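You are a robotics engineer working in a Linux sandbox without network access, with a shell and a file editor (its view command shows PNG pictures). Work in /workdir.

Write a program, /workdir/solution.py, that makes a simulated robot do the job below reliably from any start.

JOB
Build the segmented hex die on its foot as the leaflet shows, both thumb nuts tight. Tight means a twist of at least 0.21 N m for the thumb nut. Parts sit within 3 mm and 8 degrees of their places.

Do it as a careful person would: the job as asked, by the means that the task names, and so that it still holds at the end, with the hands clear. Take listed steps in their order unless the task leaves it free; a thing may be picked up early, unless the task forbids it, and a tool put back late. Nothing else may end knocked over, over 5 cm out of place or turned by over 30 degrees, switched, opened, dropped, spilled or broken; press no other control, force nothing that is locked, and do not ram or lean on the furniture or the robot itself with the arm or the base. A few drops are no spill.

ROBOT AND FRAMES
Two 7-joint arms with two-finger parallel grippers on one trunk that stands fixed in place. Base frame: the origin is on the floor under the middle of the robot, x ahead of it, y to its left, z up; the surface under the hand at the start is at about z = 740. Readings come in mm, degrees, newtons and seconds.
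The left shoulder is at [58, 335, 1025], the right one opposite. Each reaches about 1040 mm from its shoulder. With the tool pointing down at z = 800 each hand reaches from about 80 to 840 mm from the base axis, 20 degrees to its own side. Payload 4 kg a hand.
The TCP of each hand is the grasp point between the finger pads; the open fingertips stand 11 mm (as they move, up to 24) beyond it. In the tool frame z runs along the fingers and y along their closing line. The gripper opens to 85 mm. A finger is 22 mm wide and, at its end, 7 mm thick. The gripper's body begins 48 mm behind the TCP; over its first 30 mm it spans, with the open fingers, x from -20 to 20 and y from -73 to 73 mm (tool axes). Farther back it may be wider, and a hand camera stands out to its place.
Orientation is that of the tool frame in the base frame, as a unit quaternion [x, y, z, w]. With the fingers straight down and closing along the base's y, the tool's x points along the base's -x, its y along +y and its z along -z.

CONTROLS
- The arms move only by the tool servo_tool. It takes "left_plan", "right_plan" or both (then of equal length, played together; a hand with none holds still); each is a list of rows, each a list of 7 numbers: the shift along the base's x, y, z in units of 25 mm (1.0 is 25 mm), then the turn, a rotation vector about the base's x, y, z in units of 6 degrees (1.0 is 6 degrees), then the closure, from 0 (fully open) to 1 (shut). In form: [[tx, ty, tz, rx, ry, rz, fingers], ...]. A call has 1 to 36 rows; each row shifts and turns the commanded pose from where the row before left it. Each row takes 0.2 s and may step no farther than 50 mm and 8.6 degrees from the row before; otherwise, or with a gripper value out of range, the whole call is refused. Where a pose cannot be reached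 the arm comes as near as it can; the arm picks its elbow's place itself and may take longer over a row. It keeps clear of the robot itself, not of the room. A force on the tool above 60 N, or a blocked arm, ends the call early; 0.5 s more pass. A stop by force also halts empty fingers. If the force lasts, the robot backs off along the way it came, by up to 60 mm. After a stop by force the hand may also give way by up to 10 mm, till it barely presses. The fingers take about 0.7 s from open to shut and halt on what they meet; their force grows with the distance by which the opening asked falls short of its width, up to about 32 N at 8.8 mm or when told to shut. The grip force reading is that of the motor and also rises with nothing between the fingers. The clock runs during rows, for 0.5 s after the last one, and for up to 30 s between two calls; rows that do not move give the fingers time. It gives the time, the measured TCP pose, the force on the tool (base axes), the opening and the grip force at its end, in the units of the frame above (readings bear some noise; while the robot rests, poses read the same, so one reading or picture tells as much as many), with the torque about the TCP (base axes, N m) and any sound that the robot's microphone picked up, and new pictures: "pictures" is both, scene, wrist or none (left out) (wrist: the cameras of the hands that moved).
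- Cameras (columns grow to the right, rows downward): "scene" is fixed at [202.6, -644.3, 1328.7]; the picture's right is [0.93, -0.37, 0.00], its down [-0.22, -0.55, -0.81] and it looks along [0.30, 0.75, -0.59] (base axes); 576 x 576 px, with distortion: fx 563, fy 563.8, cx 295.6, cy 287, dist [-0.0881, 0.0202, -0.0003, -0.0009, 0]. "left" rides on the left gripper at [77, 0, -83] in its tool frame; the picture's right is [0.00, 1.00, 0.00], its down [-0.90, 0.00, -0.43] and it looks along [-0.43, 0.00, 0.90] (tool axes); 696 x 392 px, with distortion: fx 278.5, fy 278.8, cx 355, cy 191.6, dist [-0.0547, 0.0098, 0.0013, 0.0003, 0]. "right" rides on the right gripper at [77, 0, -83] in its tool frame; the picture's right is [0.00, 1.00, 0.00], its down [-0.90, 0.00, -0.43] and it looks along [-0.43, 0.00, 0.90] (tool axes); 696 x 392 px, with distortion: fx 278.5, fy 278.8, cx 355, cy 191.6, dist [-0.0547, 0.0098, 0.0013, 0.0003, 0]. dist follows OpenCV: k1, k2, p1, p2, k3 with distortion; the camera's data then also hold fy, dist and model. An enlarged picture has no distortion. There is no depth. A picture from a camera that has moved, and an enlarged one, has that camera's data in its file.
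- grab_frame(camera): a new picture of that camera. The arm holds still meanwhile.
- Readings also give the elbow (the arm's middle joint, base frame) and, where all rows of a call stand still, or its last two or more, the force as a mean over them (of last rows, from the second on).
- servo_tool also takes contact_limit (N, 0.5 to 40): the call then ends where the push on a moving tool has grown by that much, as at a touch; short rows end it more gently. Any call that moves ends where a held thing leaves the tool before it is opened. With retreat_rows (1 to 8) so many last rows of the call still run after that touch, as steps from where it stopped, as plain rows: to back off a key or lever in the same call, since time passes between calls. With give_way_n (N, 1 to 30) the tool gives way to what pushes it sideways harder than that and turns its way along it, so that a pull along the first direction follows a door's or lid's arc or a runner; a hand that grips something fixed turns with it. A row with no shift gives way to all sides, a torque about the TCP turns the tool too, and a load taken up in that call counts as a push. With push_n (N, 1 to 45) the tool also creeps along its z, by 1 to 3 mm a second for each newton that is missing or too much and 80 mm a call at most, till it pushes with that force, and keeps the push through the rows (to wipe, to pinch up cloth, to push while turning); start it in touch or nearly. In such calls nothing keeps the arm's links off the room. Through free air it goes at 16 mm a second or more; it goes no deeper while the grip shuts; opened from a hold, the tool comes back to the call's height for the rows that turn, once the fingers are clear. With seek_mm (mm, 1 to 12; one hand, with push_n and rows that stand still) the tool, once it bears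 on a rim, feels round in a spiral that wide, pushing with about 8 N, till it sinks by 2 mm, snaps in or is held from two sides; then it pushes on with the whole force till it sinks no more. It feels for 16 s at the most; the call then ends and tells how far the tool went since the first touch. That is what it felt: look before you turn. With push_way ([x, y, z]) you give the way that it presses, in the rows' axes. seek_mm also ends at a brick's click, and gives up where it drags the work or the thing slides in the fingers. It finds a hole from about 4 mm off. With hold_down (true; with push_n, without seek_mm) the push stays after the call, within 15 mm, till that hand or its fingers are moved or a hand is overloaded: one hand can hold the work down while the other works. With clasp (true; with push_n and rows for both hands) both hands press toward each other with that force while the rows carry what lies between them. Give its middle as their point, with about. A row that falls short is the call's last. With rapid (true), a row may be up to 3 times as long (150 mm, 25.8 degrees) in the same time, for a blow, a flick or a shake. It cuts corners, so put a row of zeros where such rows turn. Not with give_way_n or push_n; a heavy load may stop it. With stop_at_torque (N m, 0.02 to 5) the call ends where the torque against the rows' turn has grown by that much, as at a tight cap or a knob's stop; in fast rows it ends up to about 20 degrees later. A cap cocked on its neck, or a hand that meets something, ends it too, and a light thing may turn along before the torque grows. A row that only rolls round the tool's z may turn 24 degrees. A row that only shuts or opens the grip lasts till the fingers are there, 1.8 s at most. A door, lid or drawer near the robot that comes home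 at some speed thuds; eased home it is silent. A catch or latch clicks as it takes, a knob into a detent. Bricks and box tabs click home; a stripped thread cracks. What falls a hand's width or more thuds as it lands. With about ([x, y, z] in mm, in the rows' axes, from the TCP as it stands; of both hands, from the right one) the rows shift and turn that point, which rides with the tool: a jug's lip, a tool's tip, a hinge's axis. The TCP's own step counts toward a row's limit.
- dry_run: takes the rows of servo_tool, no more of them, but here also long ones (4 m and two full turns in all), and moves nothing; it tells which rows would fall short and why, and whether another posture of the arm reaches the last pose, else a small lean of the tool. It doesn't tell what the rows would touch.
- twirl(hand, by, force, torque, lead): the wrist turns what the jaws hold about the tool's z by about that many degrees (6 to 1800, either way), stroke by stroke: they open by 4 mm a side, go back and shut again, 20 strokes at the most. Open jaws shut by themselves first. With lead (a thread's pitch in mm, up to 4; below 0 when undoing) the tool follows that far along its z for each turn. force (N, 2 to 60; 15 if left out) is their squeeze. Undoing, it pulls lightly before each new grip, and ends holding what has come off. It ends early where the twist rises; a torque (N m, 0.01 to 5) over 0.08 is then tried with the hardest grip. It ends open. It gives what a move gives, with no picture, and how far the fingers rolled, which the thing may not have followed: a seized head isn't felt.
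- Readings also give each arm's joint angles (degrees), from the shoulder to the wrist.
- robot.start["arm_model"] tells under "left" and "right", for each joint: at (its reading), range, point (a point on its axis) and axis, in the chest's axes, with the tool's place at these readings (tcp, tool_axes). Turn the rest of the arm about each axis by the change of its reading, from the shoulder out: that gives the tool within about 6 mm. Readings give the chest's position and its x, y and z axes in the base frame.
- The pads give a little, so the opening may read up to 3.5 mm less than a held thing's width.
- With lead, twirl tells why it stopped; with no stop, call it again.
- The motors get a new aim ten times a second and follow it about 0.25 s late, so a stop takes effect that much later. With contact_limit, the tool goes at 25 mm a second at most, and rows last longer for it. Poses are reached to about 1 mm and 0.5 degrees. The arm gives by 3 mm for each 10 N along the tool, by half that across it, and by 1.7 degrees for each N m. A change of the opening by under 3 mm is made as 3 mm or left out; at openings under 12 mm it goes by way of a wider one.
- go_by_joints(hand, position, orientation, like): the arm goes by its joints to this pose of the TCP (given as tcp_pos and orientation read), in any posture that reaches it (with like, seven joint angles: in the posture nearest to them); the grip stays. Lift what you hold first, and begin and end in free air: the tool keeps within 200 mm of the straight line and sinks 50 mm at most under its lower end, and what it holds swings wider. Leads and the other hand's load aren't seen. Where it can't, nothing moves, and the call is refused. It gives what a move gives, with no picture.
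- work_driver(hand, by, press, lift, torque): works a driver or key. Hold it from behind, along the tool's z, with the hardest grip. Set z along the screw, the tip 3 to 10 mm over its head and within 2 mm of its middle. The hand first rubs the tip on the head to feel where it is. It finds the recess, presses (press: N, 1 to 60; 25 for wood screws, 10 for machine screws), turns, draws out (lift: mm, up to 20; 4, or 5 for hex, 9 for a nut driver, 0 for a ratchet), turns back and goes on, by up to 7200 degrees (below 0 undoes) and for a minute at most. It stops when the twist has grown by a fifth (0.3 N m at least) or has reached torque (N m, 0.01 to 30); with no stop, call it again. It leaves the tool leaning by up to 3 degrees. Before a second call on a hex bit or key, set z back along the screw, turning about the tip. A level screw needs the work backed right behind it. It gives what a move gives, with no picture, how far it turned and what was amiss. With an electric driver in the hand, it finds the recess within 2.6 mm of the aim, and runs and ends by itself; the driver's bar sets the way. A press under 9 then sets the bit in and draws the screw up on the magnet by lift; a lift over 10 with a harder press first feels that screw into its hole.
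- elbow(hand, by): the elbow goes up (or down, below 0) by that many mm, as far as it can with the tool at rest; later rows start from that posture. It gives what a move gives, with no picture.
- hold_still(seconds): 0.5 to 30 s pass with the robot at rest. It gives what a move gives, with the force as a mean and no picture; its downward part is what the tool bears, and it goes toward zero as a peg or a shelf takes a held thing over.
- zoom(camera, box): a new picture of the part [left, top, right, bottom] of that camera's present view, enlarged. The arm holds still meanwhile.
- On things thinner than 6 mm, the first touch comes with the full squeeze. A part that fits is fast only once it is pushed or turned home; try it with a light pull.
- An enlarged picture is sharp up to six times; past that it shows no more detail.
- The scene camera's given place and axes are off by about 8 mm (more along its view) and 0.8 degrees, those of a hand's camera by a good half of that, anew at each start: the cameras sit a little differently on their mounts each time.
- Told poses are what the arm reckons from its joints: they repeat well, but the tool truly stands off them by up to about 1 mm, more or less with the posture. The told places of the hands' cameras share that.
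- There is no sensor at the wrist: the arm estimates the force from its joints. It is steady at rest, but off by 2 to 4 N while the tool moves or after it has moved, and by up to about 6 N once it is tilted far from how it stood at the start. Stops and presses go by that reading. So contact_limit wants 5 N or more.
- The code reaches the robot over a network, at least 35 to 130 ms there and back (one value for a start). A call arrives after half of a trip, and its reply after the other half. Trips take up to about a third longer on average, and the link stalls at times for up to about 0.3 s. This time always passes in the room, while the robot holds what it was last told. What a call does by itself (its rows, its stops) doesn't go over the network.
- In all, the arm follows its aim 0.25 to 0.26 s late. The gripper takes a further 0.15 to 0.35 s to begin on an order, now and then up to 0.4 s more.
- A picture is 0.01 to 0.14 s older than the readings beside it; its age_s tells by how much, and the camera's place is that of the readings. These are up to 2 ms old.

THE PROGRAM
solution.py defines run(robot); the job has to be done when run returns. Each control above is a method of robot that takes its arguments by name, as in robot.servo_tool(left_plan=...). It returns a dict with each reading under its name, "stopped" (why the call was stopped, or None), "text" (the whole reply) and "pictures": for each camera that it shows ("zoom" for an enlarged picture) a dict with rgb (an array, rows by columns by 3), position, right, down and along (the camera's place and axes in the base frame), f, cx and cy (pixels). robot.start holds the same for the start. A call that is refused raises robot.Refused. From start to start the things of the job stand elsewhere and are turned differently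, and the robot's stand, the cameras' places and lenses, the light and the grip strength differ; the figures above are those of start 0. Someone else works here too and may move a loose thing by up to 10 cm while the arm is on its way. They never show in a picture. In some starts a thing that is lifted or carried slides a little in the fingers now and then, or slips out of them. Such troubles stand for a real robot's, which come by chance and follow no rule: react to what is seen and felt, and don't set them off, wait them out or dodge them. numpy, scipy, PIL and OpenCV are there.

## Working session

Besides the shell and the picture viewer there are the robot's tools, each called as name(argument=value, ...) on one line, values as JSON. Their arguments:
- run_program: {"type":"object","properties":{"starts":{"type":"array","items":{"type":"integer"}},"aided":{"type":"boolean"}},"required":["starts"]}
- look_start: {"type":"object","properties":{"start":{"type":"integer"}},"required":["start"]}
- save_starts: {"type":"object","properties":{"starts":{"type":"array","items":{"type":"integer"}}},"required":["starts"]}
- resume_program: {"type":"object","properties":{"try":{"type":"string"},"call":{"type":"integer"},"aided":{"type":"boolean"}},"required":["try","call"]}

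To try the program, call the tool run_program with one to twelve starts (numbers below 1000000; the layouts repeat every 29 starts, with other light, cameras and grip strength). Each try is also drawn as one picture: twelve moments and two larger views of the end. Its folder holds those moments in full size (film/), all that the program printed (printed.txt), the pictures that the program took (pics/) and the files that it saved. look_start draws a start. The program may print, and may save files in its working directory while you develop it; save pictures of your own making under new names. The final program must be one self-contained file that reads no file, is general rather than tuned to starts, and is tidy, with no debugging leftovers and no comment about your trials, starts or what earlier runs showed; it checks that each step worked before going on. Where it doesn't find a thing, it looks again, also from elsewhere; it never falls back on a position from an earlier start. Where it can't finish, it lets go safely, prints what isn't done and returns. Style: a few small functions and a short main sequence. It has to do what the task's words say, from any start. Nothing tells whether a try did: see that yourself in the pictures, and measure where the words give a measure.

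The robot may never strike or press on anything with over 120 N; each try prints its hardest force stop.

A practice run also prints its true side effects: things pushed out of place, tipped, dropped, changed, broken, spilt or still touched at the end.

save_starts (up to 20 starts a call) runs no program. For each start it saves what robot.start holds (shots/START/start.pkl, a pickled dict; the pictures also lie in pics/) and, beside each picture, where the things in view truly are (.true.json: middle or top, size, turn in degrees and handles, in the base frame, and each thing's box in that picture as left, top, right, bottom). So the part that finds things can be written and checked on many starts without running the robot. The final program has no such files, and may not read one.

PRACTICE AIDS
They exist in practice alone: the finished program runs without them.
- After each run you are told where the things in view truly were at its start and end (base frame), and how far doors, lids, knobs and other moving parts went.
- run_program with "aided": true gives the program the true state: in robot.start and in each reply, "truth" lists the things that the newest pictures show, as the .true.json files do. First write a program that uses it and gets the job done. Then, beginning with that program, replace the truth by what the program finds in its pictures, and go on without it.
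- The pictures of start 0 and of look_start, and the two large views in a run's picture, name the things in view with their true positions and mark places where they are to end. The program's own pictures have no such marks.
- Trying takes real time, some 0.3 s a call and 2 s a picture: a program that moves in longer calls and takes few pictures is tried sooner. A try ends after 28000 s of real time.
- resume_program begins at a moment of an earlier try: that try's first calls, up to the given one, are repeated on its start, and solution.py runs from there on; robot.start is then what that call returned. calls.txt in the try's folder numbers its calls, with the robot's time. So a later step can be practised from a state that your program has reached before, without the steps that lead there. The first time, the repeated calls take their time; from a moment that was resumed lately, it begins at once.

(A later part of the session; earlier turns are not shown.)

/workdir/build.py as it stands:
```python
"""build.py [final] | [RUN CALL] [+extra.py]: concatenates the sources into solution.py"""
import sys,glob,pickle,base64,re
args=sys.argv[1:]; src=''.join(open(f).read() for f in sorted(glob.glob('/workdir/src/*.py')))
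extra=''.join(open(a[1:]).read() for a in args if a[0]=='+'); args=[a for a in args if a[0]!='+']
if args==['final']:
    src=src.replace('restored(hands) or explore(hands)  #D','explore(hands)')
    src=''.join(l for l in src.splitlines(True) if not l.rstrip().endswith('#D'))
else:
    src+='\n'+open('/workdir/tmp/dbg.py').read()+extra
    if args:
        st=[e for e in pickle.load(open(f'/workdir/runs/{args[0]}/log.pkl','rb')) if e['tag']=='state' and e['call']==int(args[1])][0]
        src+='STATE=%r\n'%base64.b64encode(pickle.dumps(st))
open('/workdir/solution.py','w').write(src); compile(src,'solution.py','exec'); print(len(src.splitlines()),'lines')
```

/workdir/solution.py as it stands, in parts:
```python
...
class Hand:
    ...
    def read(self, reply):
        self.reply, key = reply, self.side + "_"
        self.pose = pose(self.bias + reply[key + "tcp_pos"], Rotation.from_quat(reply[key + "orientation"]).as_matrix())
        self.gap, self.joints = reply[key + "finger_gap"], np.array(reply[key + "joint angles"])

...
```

```bash
cd /workdir && cat src/g_move.py; cat tmp/dbg.py
```

```text
# ---------------------------------------------------------------- getting about

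def raised(T, height):
    return shifted(T, Z * max(0, height - T[2, 3]))


def swing_room(hand, joints, heights):
    """How far the hand stays over the obstacles on its way to these joint angles."""
    points, count = hand.outline(), int(np.abs(joints - hand.joints).max() / 2) + 3
    return min(clearance(heights, hand.chain(between)[0], points) for between in np.linspace(hand.joints, joints, count))


def swing(hand, goal, heights):
    """Takes a hand to a pose in free air, over the obstacles but no higher than needed; tells whether it could."""
    heights, lowest = widened(heights, 10), min(hand.pose[2, 3], goal[2, 3])
    for lift in (0, 35, 70, 110, 160, 220, 300):
        end = raised(goal, lowest + lift)
        joints = hand.posture(end)[0]
        if joints is None:
            continue
        if hand.pose[2, 3] < lowest + lift - 5:
            hand.line(raised(hand.aim, lowest + lift))
        if swing_room(hand, joints, heights) > 12 and hand.jump(end, joints):
            if end[2, 3] > goal[2, 3]:
                hand.move(goal)
            return True
    return False


def go(hand, goal, heights):
    """Swings a hand to a pose, if need be by way of an easy one."""
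    easy = upright_tool([430, 230 * hand.sign, 1060], 20 * hand.sign)
    if not (swing(hand, goal, heights) or swing(hand, easy, heights) and swing(hand, goal, heights)):
        raise Trouble(f"the {hand.side} hand finds no clear way")


def park(hand, heights):
    aside = upright_tool([380, 600 * hand.sign, 1080], 60 * hand.sign)
    if apart(aside, hand.pose)[0] > 30:
        go(hand, aside, heights)


def travel(hand, goal, heights):
    park(hand.other, heights)
    go(hand, goal, heights)


def close_views(hand, bench, point, span=130):
    """Two near pictures of a place, from different sides."""
    heights, stands, views = bench.obstacles(), [], []
    inward = unit((bench.foot[:3, 3] - point) * [1, 1, 0])
    for nudge, yaw in itertools.product((0, 40, 80), range(0, 360, 20)):
        tool = upright_tool(point + nudge * inward + (85 + span / 2) * Z, yaw)
        joints, strain = hand.posture(tool)
        if joints is not None and clearance(heights, tool, tool_points(FULL_GAP)) > 20:
            stands.append((strain + nudge / 20, joints, tool))
    while stands and len(views) < 2:
        tool = min(stands, key=lambda stand: stand[0] + np.abs(stand[1] - hand.joints).sum() / 300)[2]
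        travel(hand, tool, heights)
        hand.jaws(FULL_GAP)
        views.append(hand.view(point, span))
        stands = [stand for stand in stands
                  if angle_between(moved(stand[2], hand.mount[:3, 3]) - point, views[0].eye - point) > 7000 / (130 + span)]
    return views


# ---------------------------------------------------------------- learning the scene

TABLE_HEIGHT = 740
FREE = np.array([12, 12, 12, 3, 3, 5.0])


def wide_view(hand):
    return hand.view(moved(hand.pose, 300 * Z), 2000)


def find_foot(hands):
    """The foot's rough pose, with its x to the robot's right."""
    floor = np.full(MAP_SIZE, TABLE_HEIGHT + 270, np.float32)
    for aside in (None, 0, 150, 300):
        for hand in hands:
            if aside is not None:
                travel(hand, upright_tool([420, aside * hand.sign, 1080], 0), floor)
            foot = locate(P_FOOT, TABLE_HEIGHT + BOARD_Z - TABLE_Z, [wide_view(hand)],
                          np.array([500, 0, TABLE_HEIGHT - TABLE_Z]), (7, 11), [10, 10, 10, 1, 1, 5])
            if foot.share > 0.48:
                along = foot.pose[:3, 0] * -np.sign(foot.pose[1, 0])
                return pose(foot.centre, aligning(X, along * [1, 1, 0]))
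    raise Trouble("the foot is nowhere to be seen")


def hand_eye(sights, foot):
    """The camera's mount and the foot's pose that best explain some (view, pose seen) pairs."""
    def unpack(x):
        return NOMINAL_MOUNT @ twist(x[:6]), foot @ twist([x[6], x[7], 0, 0, 0, x[8]]), x[9]

    def residuals(x):
        (mount, flat, rise), errors = unpack(x), [x[:6] / [5, 5, 10, 0.01, 0.01, 0.01]]
        for view, seen in sights:
            local = view.back @ seen
            expected = inverse(view.tool @ mount) @ shifted(flat, rise * Z)
            gap, ray = expected[:3, 3] - local[:3, 3], unit(local[:3, 3])
            errors += [(gap - 0.8 * ray * (gap @ ray)) * 1400 / np.linalg.norm(local[:3, 3]),
                       rotvec(expected[:3, :3] @ local[:3, :3].T) / 0.15]
        return np.concatenate(errors)

    solution = least_squares(residuals, np.zeros(10), loss="soft_l1", x_scale=[1, 1, 1, .01, .01, .01, 1, 1, .01, 1])
    mount, flat, rise = unpack(solution.x)
    return mount, shifted(flat, rise * Z)


def calibrate(hand, foot):
    """Finds how a hand's camera sits, by looking at the foot and touching it; gives the foot's pose."""
    heights, sights = Bench(foot).fixed, []
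    for aside, rise, yaw in ((90, 220, 20), (-90, 220, 20), (-90, 220, 200), (90, 220, 200),
                             (0, 115, 260), (0, 115, 140), (0, 115, 20)):
        tool = upright_tool(foot[:3, 3] + [0, aside * hand.sign, rise], yaw * hand.sign)
        if hand.posture(tool)[0] is None:
            continue
        travel(hand, tool, heights)
        hand.jaws(FULL_GAP)
        view = hand.view(foot[:3, 3] + 15 * Z, 170)
        rough = locate(P_FOOT, foot[2, 3] + BOARD_Z, [view], foot[:3, 3], (1, 1), [10, 10, 10, 2, 2, 5]).pose
        if rough is not None:
            rough = min((rough, rough @ pose(rotation=turn(Z, 180))), key=lambda T: apart(T, foot)[1])
            seen, (_, share) = polish(FOOT, rough, [view], FREE)
            sights += [(view, seen)] * bool(share > 0.45)
    if len(sights) < 4:
        raise Trouble(f"the {hand.side} camera does not show the foot well")
    mount, foot = hand_eye(sights, foot)
    hand.jaws(0)
    tips_on_top = upright_tool(foot[:3, 3] + tip_reach(0) * Z, 20 * hand.sign)
    hand.move(shifted(tips_on_top, 25 * Z))
    if hand.feel(shifted(tips_on_top, -25 * Z)) < 3:
        raise Trouble("the foot is not where it was seen")
    error = hand.pose[2, 3] - tips_on_top[2, 3]
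    hand.mount = shifted(mount, -error * Z)
    hand.move(shifted(tips_on_top, 100 * Z))
    return shifted(foot, error * Z)


def find_leaflet(bench, hand):
    """Marks the leaflet as an obstacle."""
    middle, views = bench.foot[:3, 3], []
    for aside in (100, -100, 0):
        tool = upright_tool(middle + [-60, aside * hand.sign, 320], 20 * hand.sign)
        if hand.posture(tool)[0] is not None:
            travel(hand, tool, bench.fixed)
            views.append(wide_view(hand))
        if len(views) > 1:
            leaflet = locate(P_LEAFLET, middle[2] + TABLE_Z + 5, views, middle + [270, 0, 100], (3, 7), [10, 10, 2, 1, 1, 5])
            note("leaflet", leaflet.share, leaflet.pose is not None and leaflet.centre)  #D
            if leaflet.share > 0.5:
                return bench.stand_leaflet(leaflet.pose)


def survey(bench, hands, spread=0):
    """Looks for the loose parts from three sides with each hand; `spread` widens the search."""
    middle, views = bench.foot[:3, 3], []
    for hand in sorted(hands, key=lambda hand: abs(hand.pose[1, 3])):
        for ahead, aside, yaw in ((-53, 50, 0), (-53, 310, 0), (53, 200, 180)):
            stands = [upright_tool(middle + [ahead + nudge, (aside + spread) * hand.sign, rise], yaw * hand.sign)
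                      for rise in (340, 300) for nudge in (0, -60, 60)]
            tool = next((tool for tool in stands if hand.posture(tool)[0] is not None), None)
            if tool is not None:
                travel(hand, tool, bench.obstacles())
                hand.jaws(FULL_GAP)
                views += [hand.view(middle + [x, (175 + spread) * hand.sign, -15], 250 + spread / 2)
                          for x in (-100 - spread / 4, 100 + spread / 4)]
    bench.identify(views, middle - 20 * Z, (6 + spread // 70, 11 + spread // 30))
    note("survey", [(t.part.name[-3:], t.share, np.round(t.centre).astype(int)) for t in bench.loose])  #D


def explore(hands):
    """Calibrates both hands on the foot and maps the bench; gives None if that fails again and again."""
    for _ in range(3):
        try:
            foot = calibrate(hands[0], find_foot(hands))
            offset = foot[:3, 3] - calibrate(hands[1], foot)[:3, 3]
            hands[1].bias, hands[1].aim = hands[1].bias + offset, shifted(hands[1].aim, offset)
            bench = Bench(foot)
            find_leaflet(bench, hands[1])
            survey(bench, hands)
            return bench
        except Trouble as trouble:
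            print(f"Looking again: {trouble}.")
    return None

import pickle, time, base64, traceback
np.set_printoptions(precision=2,suppress=True,linewidth=200)
NOTES=open('notes.txt','w'); LOG=[]; CALLS=[0]; T0=time.time(); STATE=None
def fmt(a):
    if isinstance(a,(float,np.floating)): return '%.2f'%a
    if isinstance(a,(tuple,list)): return '('+' '.join(map(fmt,a))+')'
    return str(a)
def note(*a,draw=None):
    print('[%d]'%CALLS[0],*map(fmt,a),file=NOTES,flush=True)
    if draw:
        v,S,T=draw; im=v.rgb.copy()
        for u,w in v.project(moved(T,S.points[v.shown(S,T)])): cv2.circle(im,(int(u*4),int(w*4)),3,(255,0,0),-1,cv2.LINE_AA,2)
        cv2.imwrite('d%04d_%s.jpg'%(CALLS[0],a[0].replace(' ','')),im[...,::-1])
def things(ts): return [(PARTS.index(t.part),t.pose,t.evidence,t.share) for t in ts]
def snapshot(bench,hands,step,action):
    st=dict(call=CALLS[0],foot=bench.foot,leaflet=bench.leaflet,astray=things([bench.astray] if bench.astray else []),tightened=set(bench.tightened),action=action.__name__,loads=[things([h.load] if h.load else []) for h in hands],loose=things(bench.loose),built=dict(zip(bench.built,things(bench.built.values()))),hands=[(h.mount,h.bias,h.closure,h.aim,h.offsets[:8]) for h in hands])
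    LOG.append(dict(tag='state',**st)); note('== step',step,action.__name__,'clock',hands[0].robot.last['clock'],'real %.0f cpu %.0f'%(time.time()-T0,time.process_time()))
    if time.time()-T0>CAP: raise Done
    return ORDER(bench,hands,step)
class Done(BaseException): pass
def ORDER(bench,hands,step): return step
CAP=6000
def restored(hands):
    if STATE is None: return None
    st=pickle.loads(base64.b64decode(STATE)); b=Bench(st['foot'])
    if st['leaflet'] is not None: b.stand_leaflet(st['leaflet'])
    b.loose=[Thing(PARTS[k],*r) for k,*r in st['loose']]; b.built={s:Thing(PARTS[k],*r) for s,(k,*r) in st['built'].items()}
    for h,r in zip(hands,st['hands']): h.mount,h.bias,h.closure,h.aim,h.offsets=r; h.read(h.reply)
    for k,*r in st.get('astray',[]): b.astray=Thing(PARTS[k],*r)
    for h,l in zip(hands,st.get('loads',[])):
        for k,*r in l: h.load=Thing(PARTS[k],*r)
    b.tightened=st.get('tightened',set()); CALLS[0]=st['call']+2
    return b
class Proxy:
    def __init__(s,r):
        s.r=r; s.start=s.last=dict(r.start); s.Refused=r.Refused; s.f=open('trace.txt','w')
        if STATE: s.start['pictures']={c:r.grab_frame(camera=c)['pictures'][c] for c in ('left','right')}
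    def __getattr__(s,n):
        def call(**k):
            try: r=getattr(s.r,n)(**k)
            except s.r.Refused as e: note('REFUSED',n,e); raise
            CALLS[0]+=1
            if 'heard' in r.get('text',''): note('HEARD',[l for l in r['text'].split('\n') if 'heard' in l])
            if n not in('zoom','grab_frame','dry_run'):
                s.last=r; side=k.get('hand') or ('left' if 'left_plan' in k else 'right'); plan=np.array(k.get(side+'_plan',[[0]*7]))
                s.f.write('%d %s %s rows%d d%s c%.2f %s -> %s F%s gap%.1f %s\n'%(CALLS[0],n,side[0],len(plan),plan[:,:3].sum(0)*25,plan[-1,6],{a:b for a,b in k.items() if a not in(side+'_plan','hand','like','orientation')},r[side+'_tcp_pos'],r[side+'_contact_force'],r[side+'_finger_gap'],r['stopped'] or ''))
                extra=[l for l in r['text'].split('\n') if not l.startswith(('left_','right_','clock','chest','stopped')) and 'joints allow' not in l]
                if extra: s.f.write('      '+' | '.join(extra)+'\n')
                s.f.flush()
            return r
        return call
_view=Hand.view
def _logged(self,point,span):
    v=_view(self,point,span)
    LOG.append(dict(tag='view',call=CALLS[0],side=self.side,f=v.focal,c=v.centre,tool=v.tool,mount=v.mount,gap=v.gap,point=point,load=self.load and (PARTS.index(self.load.part),self.load.pose,self.gap)))
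    return v
Hand.view=_logged
_run=run
def run(robot):
    try: _run(Proxy(robot))
    except Done: pass
    except Exception: print(traceback.format_exc()[-700:])
    finally: pickle.dump(LOG,open('log.pkl','wb')); print('end real %.0f cpu %.0f calls %d mem %d'%(time.time()-T0,time.process_time(),CALLS[0],__import__('resource').getrusage(0).ru_maxrss/1024))
```

```bash
cd /workdir && cat src/h_job.py
```

```text
# ---------------------------------------------------------------- handling the parts

IN_HAND = np.array([3, 0.4, 3, 1, 5, 1.5])


def poses_in_hand(load, gap):
    """Poses that a held part may have come to, by rolling about its axis and tipping about the fingertips."""
    tips = tip_reach(gap) * Z
    for roll in [0] if load.part.round else range(-48, 49, 6):
        rolled = load.pose @ pose(rotation=turn(Z, roll))
        across = moved(rolled, load.part.shape.points)[:, 1]
        if roll == 0 or load.part is P_SEGMENT and -1 < np.ptp(across) - gap < 1.3:
            rolled = shifted(rolled, -tips - Y * (across.max() + across.min()) / 2)
            yield from (pose(tips, turn(Y, pitch)) @ rolled for pitch in range(-30, 31, 3))


def measure_load(hand):
    """Finds how the held part sits between the fingers, and how well that is seen; gives the picture."""
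    load, shape = hand.load, hand.load.part.shape
    picture = hand.view(moved(hand.pose, load.centre + 12 * Z), max(100, 2.2 * shape.radius))
    view, trials, fits = picture.from_tool(), [], []
    view.map_edges(load.centre)
    slides = np.array(list(itertools.product(np.arange(-9, 9.1), [0], np.arange(-6, 15.1, 1.5))))
    for T in poses_in_hand(load, hand.gap):
        scores = sweep(shape, T[:3, :3], T[:3, 3] + slides, [view])
        trials.append((-scores.max(), len(trials), shifted(T, slides[scores.argmax()])))
    for bonus, start in [(1.15, load.pose)] + [(1, trial[2]) for trial in sorted(trials)[:3]]:
        rough = fit(shape, start, [view], IN_HAND, COARSE[3:])
        T, (evidence, share) = polish(shape, rough, [view], IN_HAND, anchor=start)
        fits.append((evidence * bonus, share, T))
    _, load.share, T = max(fits, key=lambda result: result[0])
    note("load", load.share, T[:3, 3] - load.centre, rotvec(T[:3, :3] @ load.pose[:3, :3].T), [f[0] for f in fits], draw=(view, shape, T))  #D
    if load.share > 0.33:
        load.pose = T
    return picture


def take(bench, thing, move):
    """Picks a thing up, after a last look at it."""
    hand, part, tool = move.hand, thing.part, move.T @ move.G
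    out = way_out(tool)
    travel(hand, shifted(tool, 45 * out), bench.obstacles())
    bench.forget(thing)
    hand.jaws(move.width + SPARE_GAP)
    view, hiders = hand.view(thing.centre, max(100, 2.5 * part.shape.radius)), bench.hiders()
    seen = fit(part.shape, thing.pose, [view], np.array([1.5, 1.5, 0.3, 0.5, 0.5, 1]), COARSE[2:], hiders)
    note("last look", support(part.shape, seen, [view], hiders), seen[:3, 3] - thing.centre, draw=(view, part.shape, seen))  #D
    if support(part.shape, seen, [view], hiders)[1] < 0.35:
        raise Trouble(f"the {part.name} is no longer where it was")
    tool = shifted(tool, (seen[:3, 3] - thing.centre) * [1, 1, 0])
    hand.move(shifted(tool, 30 * out))
    if hand.feel(tool, 10, 4) > 2.5:
        raise Trouble(f"the fingers met something on their way to the {part.name}")
    if move.floor:
        hand.feel(shifted(hand.aim, -5 * Z))
    hand.jaws(0)
    note("gripped", hand.gap, move.width, hand.pose[:3, 3] - tool[:3, 3], tilt_of(tool), hand.reply[hand.side + "_finger_force"])  #D
    if not -4.5 < hand.gap - move.width < 2:
        raise Trouble(f"the fingers shut to {hand.gap:.0f} mm on the {part.name}")
    hand.load = Thing(part, shifted(inverse(move.G), (tool[:3, 3] - hand.pose[:3, 3]) @ tool[:3, :3] * [1, 0, 1]))
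    hand.move(shifted(hand.aim, 45 * out), 8)
    measure_load(hand)


def let_go(hand, spare=6):
    """Opens the fingers by a little and draws them off the thing between them."""
    hand.load = None
    hand.jaws(hand.gap + spare if hand.gap > EMPTY_GAP else 0)
    hand.line(shifted(hand.aim, 50 * way_out(hand.aim)), 10)


def set_down(bench, hand, downs):
    """Puts the held part on a free place of the board: with one of these sides down or, failing that, as it hangs."""
    load, heights = hand.load, bench.obstacles()
    for down, fall in [(down, 4) for down in downs] + [(load.pose[2, :3], 30)]:
        tool = plan_landing(bench, widened(heights, 2), hand, load.part, inverse(load.pose), down, hand.joints, fall)
        if tool is not None:
            break
    else:
        raise Trouble(f"there is no way to set the {load.part.name} down")
    landed = tool @ load.pose
    travel(hand, shifted(tool, 22 * Z), heights)
    measure_load(hand)
    if apart(landed, tool @ load.pose)[1] > 3:
        raise Trouble(f"the {load.part.name} has turned in the fingers")
    hand.feel(shifted(tool, -8 * Z), 6, 3)
    note("landed", hand.pose[:3, 3] - tool[:3, 3], landed[:3, 3], tilt_of(tool), down)  #D
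    bench.loose.append(Thing(load.part, hand.pose @ load.pose, 100, 1))
    let_go(hand, SPARE_GAP + 2)


def easiest(hand, tools):
    """Of some poses of the tool, the one that the arm takes most easily."""
    def effort(tool):
        joints, strain = hand.posture(tool)
        return strain if joints is None else strain + np.abs(joints - hand.joints).sum() / 300

    tool = min(tools, key=effort, default=None)
    if tool is None or effort(tool) == np.inf:
        raise Trouble(f"the {hand.side} hand cannot get there")
    return tool


def shove(bench, hand, thing):
    """Presses on a thing that no grip can take: home if it is on the die, else to draw it into the open."""
    heights, hull = bench.obstacles(but=thing), thing.hull
    room = room_over(heights, hull[:, 2].min() + 4)
    way = max((turn(Z, yaw) @ X for yaw in range(0, 360, 20)), key=lambda way: (
        np.minimum(height_at(room, thing.centre + np.outer([15, 30], way)), 45).sum()
        + 10 * way @ unit(bench.foot[:3, 3] - thing.centre)))
    top = min(hull[hull[:, 2] > hull[:, 2].max() - 1.5], key=lambda point: np.linalg.norm(point - thing.centre - 5 * way))
    tools = [upright_tool(top + tip_reach(0) * Z, yaw) for yaw in range(0, 360, 30)]
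    tool = easiest(hand, [tool for tool in tools if clearance(heights, shifted(tool, Z), tool_points(0)) > 0])
    hand.jaws(0)
    travel(hand, shifted(tool, 30 * Z), bench.obstacles())
    hand.feel(shifted(tool, -8 * Z), 8, 3)
    if thing is not bench.astray:
        hand.move(shifted(hand.aim, -4 * Z))
        hand.feel(shifted(hand.aim, 30 * way), 20)
    note("shoved", thing.part.name, thing.centre, way, hand.pose[:3, 3] - tool[:3, 3])  #D
    bench.forget(thing)
    raise Trouble(f"the {thing.part.name} had to be pushed")


# ---------------------------------------------------------------- building

def line_up(bench, hand, place, over):
    """Holds the part exactly at an offset from its place, by sight; gives the place in the base frame."""
    foot, load = bench.foot, hand.load
    for _ in range(3):
        before, view = load.pose, measure_load(hand)
        if load.share < 0.33:
            raise Trouble(f"the {load.part.name} sits badly in the fingers")
        hiders = [(load.part.shape, hand.pose @ load.pose)] + bench.hiders()[1:]
        foot = fit(FOOT, foot, [view], np.array([0.7, 0.7, 0.05, 0.02, 0.02, 0.1]), COARSE[4:], hiders, bench.foot)
        note("foot", foot[:3, 3] - bench.foot[:3, 3], apart(foot, bench.foot)[1], support(FOOT, foot, [view], hiders), draw=(view, FOOT, foot))  #D
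        hand.move(shifted(foot @ place, over) @ inverse(load.pose))
        if max(apart(before, load.pose)) < 2:
            break
    return foot @ place


def lower_into(bench, hand, step):
    """Brings the held part over its place and lowers it as far as the fingers can go; gives its seat."""
    part = hand.load.part
    tool = easiest(hand, build_poses(part, bench.place(step), inverse(hand.load.pose)))
    place = inverse(bench.foot) @ tool @ hand.load.pose
    aside = 3 * tool[:3, :3] @ hand.load.pose[:3, 0] * (part is P_SEGMENT)
    over = aside + (part.entry + 7 + part.half - place[2, 3]) * Z
    travel(hand, shifted(tool, over), bench.obstacles())
    for _ in range(3):
        seat = line_up(bench, hand, place, over)
        tool = seat @ inverse(hand.load.pose)
        if part is not P_SEGMENT or (hand.feel(shifted(tool, aside + 10 * Z), 8, 4) < 2
                                     and hand.feel(shifted(tool, 10 * Z), 8, 1) < 2):
            hand.feel(shifted(tool, -3 * Z), 7, 1 if part is P_SEGMENT else 2)
        note("lowered", part.name, hand.pose[:3, 3] - tool[:3, 3], "tips", hand.pose[2, 3] - tip_reach(hand.gap) - bench.foot[2, 3])  #D
        if hand.pose[2, 3] - tool[2, 3] < part.fall + 1.5:
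            return seat
        hand.move(raised(hand.aim, tool[2, 3] + over[2]), 6)
    raise Trouble(f"the {part.name} does not go into its place")


def drop_in(hand, seat):
    """Lets a segment slide the last bit between its neighbours; the fingers shut over it once it has."""
    width, hand.load = hand.gap, None
    for nudge in (-0.6, 1.2, -0.6):
        hand.jaws(width + 3.2)
        hand.move(raised(hand.aim, seat[2, 3] + P_SEGMENT.half + 0.7 + tip_reach(width)))
        hand.jaws(0)
        note("dropped in", hand.gap)  #D
        if hand.gap < EMPTY_GAP:
            return
        hand.move(shifted(hand.aim, nudge * seat[:3, 0]))


def build_in(bench, hand, step):
    """Puts the held part into its place; a nut is run down its stud."""
    part, seat = hand.load.part, lower_into(bench, hand, step)
    rise = (hand.pose @ hand.load.pose)[2, 3] - seat[2, 3]
    if part is P_NUT:
        run_down(hand, seat[:3, 3], rise)
    elif part is P_SEGMENT and rise > 2:
        drop_in(hand, seat)
    let_go(hand, 3.2 if part is P_SEGMENT else 6)


NUT_WIDTH, NUT_TWIST = 27.4, 0.21
STROKE, STROKE_LEAD = 288, 1.0


def over_nut(centre, yaw):
    return upright_tool(centre + (P_NUT.tips[0] + tip_reach(NUT_WIDTH)) * Z, yaw)


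def stroke(hand, centre, sink=0, **options):
    """Takes a new hold of a nut and turns it on by one stroke; tells why that was stopped, if it was."""
    hand.load = None
    hand.jaws(NUT_WIDTH + SPARE_GAP)
    tool = over_nut(centre, np.degrees(np.arctan2(-hand.aim[1, 0], -hand.aim[0, 0])))
    if max(apart(tool, hand.aim)) > 0.2:
        hand.move(tool)
    for _ in range(2):
        if hand.joints[6] * hand.sign > -100:
            hand.roll(-140 - hand.joints[6] * hand.sign)
    hand.jaws(0)
    if abs(hand.gap - NUT_WIDTH) > 3:
        raise Trouble("the thumb nut is not between the fingers")
    stopped = hand.roll(STROKE, sink, **options)
    note("stroke", hand.pose[:3, 3] - tool[:3, 3], hand.joints[6], hand.reply[hand.side + "_torque"][2], (stopped or "")[:60])  #D
    return stopped


def run_down(hand, seat, rise):
    """Turns a nut down its stud, from this high over its seat."""
    for count in range(round(rise / STROKE_LEAD)):
        stroke(hand, seat + (rise - count * STROKE_LEAD) * Z, STROKE_LEAD)


def tighten(hand, seat):
    """Turns a seated nut on while the fingers slip over its knurl, till the wrist has felt the twist asked for."""
    for _ in range(3):
        stroke(hand, seat)
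    if not any("torque" in (stroke(hand, seat, stop_at_torque=NUT_TWIST) or "") for _ in range(4)):
        raise Trouble("the thumb nut does not get tight")


def turn_on(bench, hand, step):
    """Goes on with a nut that is on its stud."""
    nut, seat = bench.astray.centre, bench.place(step)[:3, 3]
    tool = easiest(hand, [over_nut(nut, yaw) for yaw in range(0, 360, 30)])
    hand.jaws(NUT_WIDTH + SPARE_GAP)
    travel(hand, shifted(tool, 35 * Z), bench.obstacles())
    if hand.feel(tool, 10, 4) > 2.5:
        raise Trouble("the fingers met something on their way to the thumb nut")
    bench.tightened.discard(step)
    if nut[2] - seat[2] > 1.2:
        run_down(hand, np.r_[nut[:2], seat[2]], nut[2] - seat[2])
    else:
        tighten(hand, np.r_[nut[:2], seat[2]])
        bench.tightened.add(step)
    let_go(hand)


def sighting(bench, views, step, rises):
    """The best fit of a step's part near its place, begun at these heights over it."""
    part, hiders = PLACES[step][0], bench.hiders(but=bench.built.get(step))
    fits = [fit(part.shape, shifted(bench.place(step), rise * Z), views, np.array([2, 2, 2, 4, 4, 4.0]), COARSE, hiders)
            for rise in rises]
    return max((Thing(part, T, *support(part.shape, T, views, hiders)) for T in fits), key=lambda thing: thing.evidence)


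def sits_right(bench, thing, step):
    place = bench.place(step)
    distance, angle = apart(thing.pose, place)
    if thing.part.round:
        angle = angle_between(thing.pose[:3, 2], Z)
    if thing.part is P_NUT and (step not in bench.tightened or thing.centre[2] - place[2, 3] > 1.6):
        return False
    return thing.share > 0.38 and distance < 2.5 and angle < 7


def inspect(bench, hand, step):
    """Looks whether the part of a step, and those like it before it, sit in their places."""
    part = PLACES[step][0]
    views = close_views(hand, bench, bench.place(step)[:3, 3])
    bench.astray = None
    for k in [step] + [k for k in bench.built if PLACES[k][0] is P_SEGMENT is part and k != step]:
        thing = sighting(bench, views, k, [0])
        if not sits_right(bench, thing, k):
            thing = sighting(bench, views, k, range(-2, part.entry + 12 - round(PLACES[k][1][2, 3] - part.half), 2))
        note("sits" if sits_right(bench, thing, k) else "SITS NOT", k, part.name, thing.share, thing.centre - bench.place(k)[:3, 3], apart(thing.pose, bench.place(k))[1], **(dict(draw=(views[-1], part.shape, thing.pose)) if k == step else {}))  #D
        if sits_right(bench, thing, k):
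            bench.built[k] = Thing(part, bench.place(k))
            continue
        bench.built.pop(k, None)
        if thing.share > 0.48 and not bench.astray:
            bench.astray = thing


# ---------------------------------------------------------------- the job

def at_work(hands):
    return min(hands, key=lambda hand: abs(hand.pose[1, 3]))


def look_around(bench, hand, point):
    point = np.r_[point[:2], bench.foot[2, 3] - 15]
    found = bench.identify(close_views(hand, bench, point, 240), point, (3, 3))
    note("around", point, [(t.part.name[-3:], t.share, np.round(t.centre).astype(int)) for t in found])  #D


def bother(bench, thing, hand):
    """Ranks things: those in the way on the foot come first, then the upright, well seen and near ones."""
    on_foot = height_at(bench.ground, thing.centre) > bench.foot[2, 3] - 1
    return np.linalg.norm(thing.centre - hand.pose[:3, 3]) / 1000 - abs(thing.pose[2, 2]) - thing.share - 3 * on_foot


def nearer_hand(hands, point):
    hand = at_work(hands)
    return hand if point[1] * hand.sign > -60 else hand.other


def candidates(bench, hands, part):
    """The loose things of a kind, one after the other, each just seen from near by."""
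    passed = []
    for _ in range(12):
        things = [thing for thing in bench.likely(part)
                  if all(np.linalg.norm(thing.centre - other) > 10 for other in passed)]
        if not things:
            return
        point = min(things, key=lambda thing: bother(bench, thing, at_work(hands))).centre
        hand = nearer_hand(hands, point)
        found = bench.identify(close_views(hand, bench, point), point, (1, 1))
        found = [thing for thing in found if thing.part is part and np.linalg.norm(thing.centre - point) < 35]
        passed += [point] + [thing.centre for thing in found]
        if not found:
            note("gone", part.name, point)  #D
            look_around(bench, hand, point)
        yield from found


def choose(bench, hands, step):
    """A thing for a step and the way to take it, which is None if there is none."""
    part, spreads = PLACES[step][0], (None, 0, 100)
    for spread in spreads:
        if spread is not None:
            survey(bench, hands, spread)
        blocked = []
        for thing in [bench.astray] if bench.astray else candidates(bench, hands, part):
            hand = nearer_hand(hands, thing.centre)
            move = plan_move(bench, [hand, hand.other], thing, bench.place(step))
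            note("close", thing.part.name, thing.share, thing.centre, -thing.pose[2, :3], move and (move.hand.side, move.cost, move.downs, move.floor))  #D
            if move:
                return thing, move
            blocked.append(thing)
        if blocked:
            return max(blocked, key=lambda thing: thing.evidence), None
    raise Lost(f"no {part.name} is to be seen")


def on_stud(bench, step):
    nut = bench.astray
    return (nut and nut.part is P_NUT and angle_between(nut.pose[:3, 2], Z) < 12
            and np.linalg.norm((nut.centre - bench.place(step)[:3, 3])[:2]) < 3.5
            and nut.centre[2] - bench.place(step)[2, 3] < P_NUT.fall + 3)


def advance(bench, hands, step):
    """Moves one part: into its place or, if it lies badly for that, into a better pose."""
    if on_stud(bench, step):
        turn_on(bench, at_work(hands), step)
        return inspect(bench, at_work(hands), step)
    thing, move = choose(bench, hands, step)
    if not move:
        return shove(bench, nearer_hand(hands, thing.centre), thing)
    take(bench, thing, move)
    if move.downs:
        return set_down(bench, move.hand, move.downs)
    build_in(bench, move.hand, step)
    inspect(bench, move.hand, step)
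    if step not in bench.built and not bench.astray:
        raise Trouble(f"the {thing.part.name} has not stayed in its place")


def recover(bench, hands, step):
    """Empties the hands and looks afresh at the place where the trouble was."""
    hand = at_work(hands)
    point = moved(hand.pose, 25 * Z)
    if hand.load:
        measure_load(hand)
        return set_down(bench, hand, [-Z, Z] if hand.load.part.flips else [-Z])
    if point[2] < bench.foot[2, 3] + STUD_TOP + 5:
        let_go(hand)
    if np.linalg.norm((point - bench.foot[:3, 3])[:2]) < 130:
        inspect(bench, hand, step)
    if step not in bench.built and not bench.astray:
        look_around(bench, hand, point)


def assemble(bench, hands):
    """Works through the leaflet's steps, till all are done or one has been tried too often."""
    tries, action = collections.Counter(), advance
    while bench.steps_left() and tries[bench.steps_left()[0]] < 24:
        step = bench.steps_left()[0]
        step = snapshot(bench, hands, step, action)  #D
        tries[step] += 1
        try:
            action(bench, hands, step)
            action = advance
        except Trouble as trouble:
            print(f"Trying again: {trouble}.")
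            note("TROUBLE", trouble)  #D
            tries[step] += 10 * isinstance(trouble, Lost)
            action = recover


def finish(bench, hands):
    """Puts down what is still held, takes the hands away and tells what is not done."""
    heights = bench.obstacles() if bench else np.full(MAP_SIZE, TABLE_HEIGHT + 270, np.float32)
    for hand in sorted(hands, key=lambda hand: abs(hand.pose[1, 3])):
        with contextlib.suppress(Trouble):
            if hand.load:
                set_down(bench, hand, [-Z])
        with contextlib.suppress(Trouble):
            if hand.load:
                hand.feel(shifted(hand.aim, (TABLE_HEIGHT - hand.pose[2, 3]) * Z), 6, 10)
            if hand.pose[2, 3] < TABLE_HEIGHT + 150:
                let_go(hand)
            park(hand, heights)
    left = [PLACES[step][0].name for step in (bench.steps_left() if bench else range(len(PLACES)))]
    print("Not done: " + ", ".join(left) + "." if left else "The die is built and both thumb nuts are tight.")


def run(robot):
    hands = [Hand(robot, "right"), Hand(robot, "left")]
    hands[0].other, hands[1].other = hands[::-1]
    bench = restored(hands) or explore(hands)  #D
    if bench:
        assemble(bench, hands)
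    finish(bench, hands)
```

```bash
cd /workdir && cat > tmp/lint.py <<'EOF'
import ast,sys,builtins,symtable
src=open('/workdir/solution.py').read()
top=symtable.symtable(src,'s','exec')
glob={s.get_name() for s in top.get_symbols() if s.is_assigned() or s.is_imported() or s.is_namespace()}
used=set()
def walk(t):
    for s in t.get_symbols():
        if s.is_referenced() and (s.is_global() or t is top):
            used.add(s.get_name())
            if s.get_name() not in glob and not hasattr(builtins,s.get_name()): print('undefined',s.get_name(),'in',t.get_name(),t.get_lineno())
        if t.get_type()=='function' and s.is_local() and not s.is_referenced() and s.get_name() not in('_','self','.0') and not any(s.get_name() in [x.get_name() for x in c.get_symbols()] for c in t.get_children()): print('unused local',s.get_name(),'in',t.get_name(),t.get_lineno())
    for c in t.get_children(): walk(c)
walk(top)
print('unused globals',sorted(glob-used))
tree=ast.parse(src)
attrs={n.attr for n in ast.walk(tree) if isinstance(n,ast.Attribute) and isinstance(n.ctx,ast.Load)}
for c in ast.walk(tree):
    if isinstance(c,ast.ClassDef):
        for f in c.body:
            if isinstance(f,ast.FunctionDef) and not f.name.startswith('__') and f.name not in attrs: print('unused method',c.name,f.name)
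print('unused attrs',{n.attr for n in ast.walk(tree) if isinstance(n,ast.Attribute) and isinstance(n.ctx,ast.Store)}-attrs)
print('long lines',[i+1 for i,l in enumerate(src.splitlines()) if len(l)>120])
EOF
python build.py final && python tmp/lint.py; python build.py; cat tmp/lib.py
```

```text
1634 lines
unused local n in __init__ 133
unused local first in __init__ 133
unused local second in __init__ 133
unused local kind in __init__ 133
unused local ring in __init__ 133
unused local apothem in hexagon 183
unused local step in __init__ 244
unused local down in __init__ 244
unused local dx in map_edges 329
unused local dy in map_edges 329
unused local others in fit 456
unused local point in best_views 557
unused local floor in guesses 564
unused local grid in guesses 564
unused local but in hiders 639
unused local within in identify 668
unused local spacing in box_points 846
unused local place in build_poses 1002
unused local G in build_poses 1002
unused local ahead in survey 1197
unused local aside in survey 1197
unused local yaw in survey 1197
unused local top in shove 1328
unused local found in look_around 1505
unused local passed in candidates 1521
unused globals ['SEGMENT_RADIUS', 'run']
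unused attrs {'rings', 'leaflet'}
long lines [165, 287, 946, 960, 1051, 1104, 1192, 1335]
1716 lines
import pickle, glob, time, sys, json
import os
for _f in sorted(glob.glob('/workdir/src/*.py')): exec(compile(open(_f).read(),_f,'exec'))
np.set_printoptions(precision=2,suppress=True,linewidth=200)
def load(run): return pickle.load(open(f'/workdir/runs/{run}/log.pkl','rb'))
def mkview(e,mount=None): return View(e['pic'],e['tool'],e['mount'] if mount is None else mount,e['gap'])
def mont(ims,name,cols=2):
    h,w=max(i.shape[0] for i in ims),max(i.shape[1] for i in ims); rows=(len(ims)+cols-1)//cols; o=np.zeros((rows*h,cols*w,3),np.uint8)
    for k,i in enumerate(ims): o[k//cols*h:k//cols*h+i.shape[0],k%cols*w:k%cols*w+i.shape[1]]=i
    cv2.imwrite(name,o[...,::-1])
def draw(v,items,sc=1,im=None,col=(255,0,0)):
    im=cv2.resize(v.rgb,None,fx=sc,fy=sc,interpolation=cv2.INTER_CUBIC) if im is None else im
    for S,T in items:
        idx=v.shown(S,T)
        for u,w in v.project(moved(T,S.points[idx])): cv2.circle(im,(int(round((u+.5)*sc*4-2)),int(round((w+.5)*sc*4-2))),2,col,-1,cv2.LINE_AA,2)
    return im
def crop(v,im,p,mm,size=230):
    sc=im.shape[1]/v.rgb.shape[1]; u=(v.project(np.array(p,float))+.5)*sc-.5; k=size/(mm*v.scale(p)*sc)
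    return cv2.warpAffine(im,np.array([[k,0,size/2-k*u[0]],[0,k,size/2-k*u[1]]]),(size,size),flags=cv2.INTER_CUBIC)
NAMES={'carbide segment':P_SEGMENT,'stress ring':P_RING,'hexagon setting bar':P_BAR,'face washer':P_WASHER,'clamp plate':P_PLATE,'thumb nut':P_NUT}
def tilt(T): return angle_between(T[:3,2],Z)
def match(th,truth):
    c=[t for t in truth if NAMES.get(t['name']) is th.part]; t=min(c,key=lambda t:np.linalg.norm(th.centre-t['centre'])); return t,np.linalg.norm(th.centre-t['centre'])
def views_of(run):
    out={}
    for e in load(run):
        if e['tag']=='view': out[e['call']]=e
    return out
def getview(run,e):
    rgb=cv2.imread(f"/workdir/runs/{run}/pics/{PICNO(run,e['call']):03d}_zoom.png")[...,::-1].copy()
    return View(dict(rgb=rgb,f=e['f'],cx=e['c'][0],cy=e['c'][1]),e['tool'],e['mount'],e['gap'])
def PICNO(run,call): return call
def state(run,call=None):
    st=[e for e in load(run) if e['tag']=='state' and (call is None or e['call']<=call)][-1]; b=Bench(st['foot'])
    if st['leaflet'] is not None: b.stand_leaflet(st['leaflet'])
    b.loose=[Thing(PARTS[k],*r) for k,*r in st['loose']]; b.built={s:Thing(PARTS[k],*r) for s,(k,*r) in st['built'].items()}
    return b
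def note(*a,**k): pass
def all_views(run,only=None):
    V=[e for e in load(run) if e['tag']=='view']; P=sorted(glob.glob(f'/workdir/runs/{run}/pics/*zoom.png'),key=lambda p:int(os.path.basename(p).split('_')[0])); out={}
    for e,p in zip(V,P):
        if only is None or only(e['call']):
            out[e['call']]=View(dict(rgb=cv2.imread(p)[...,::-1].copy(),f=e['f'],cx=e['c'][0],cy=e['c'][1]),e['tool'],e['mount'],e['gap']); out[e['call']].e=e
    return out
```

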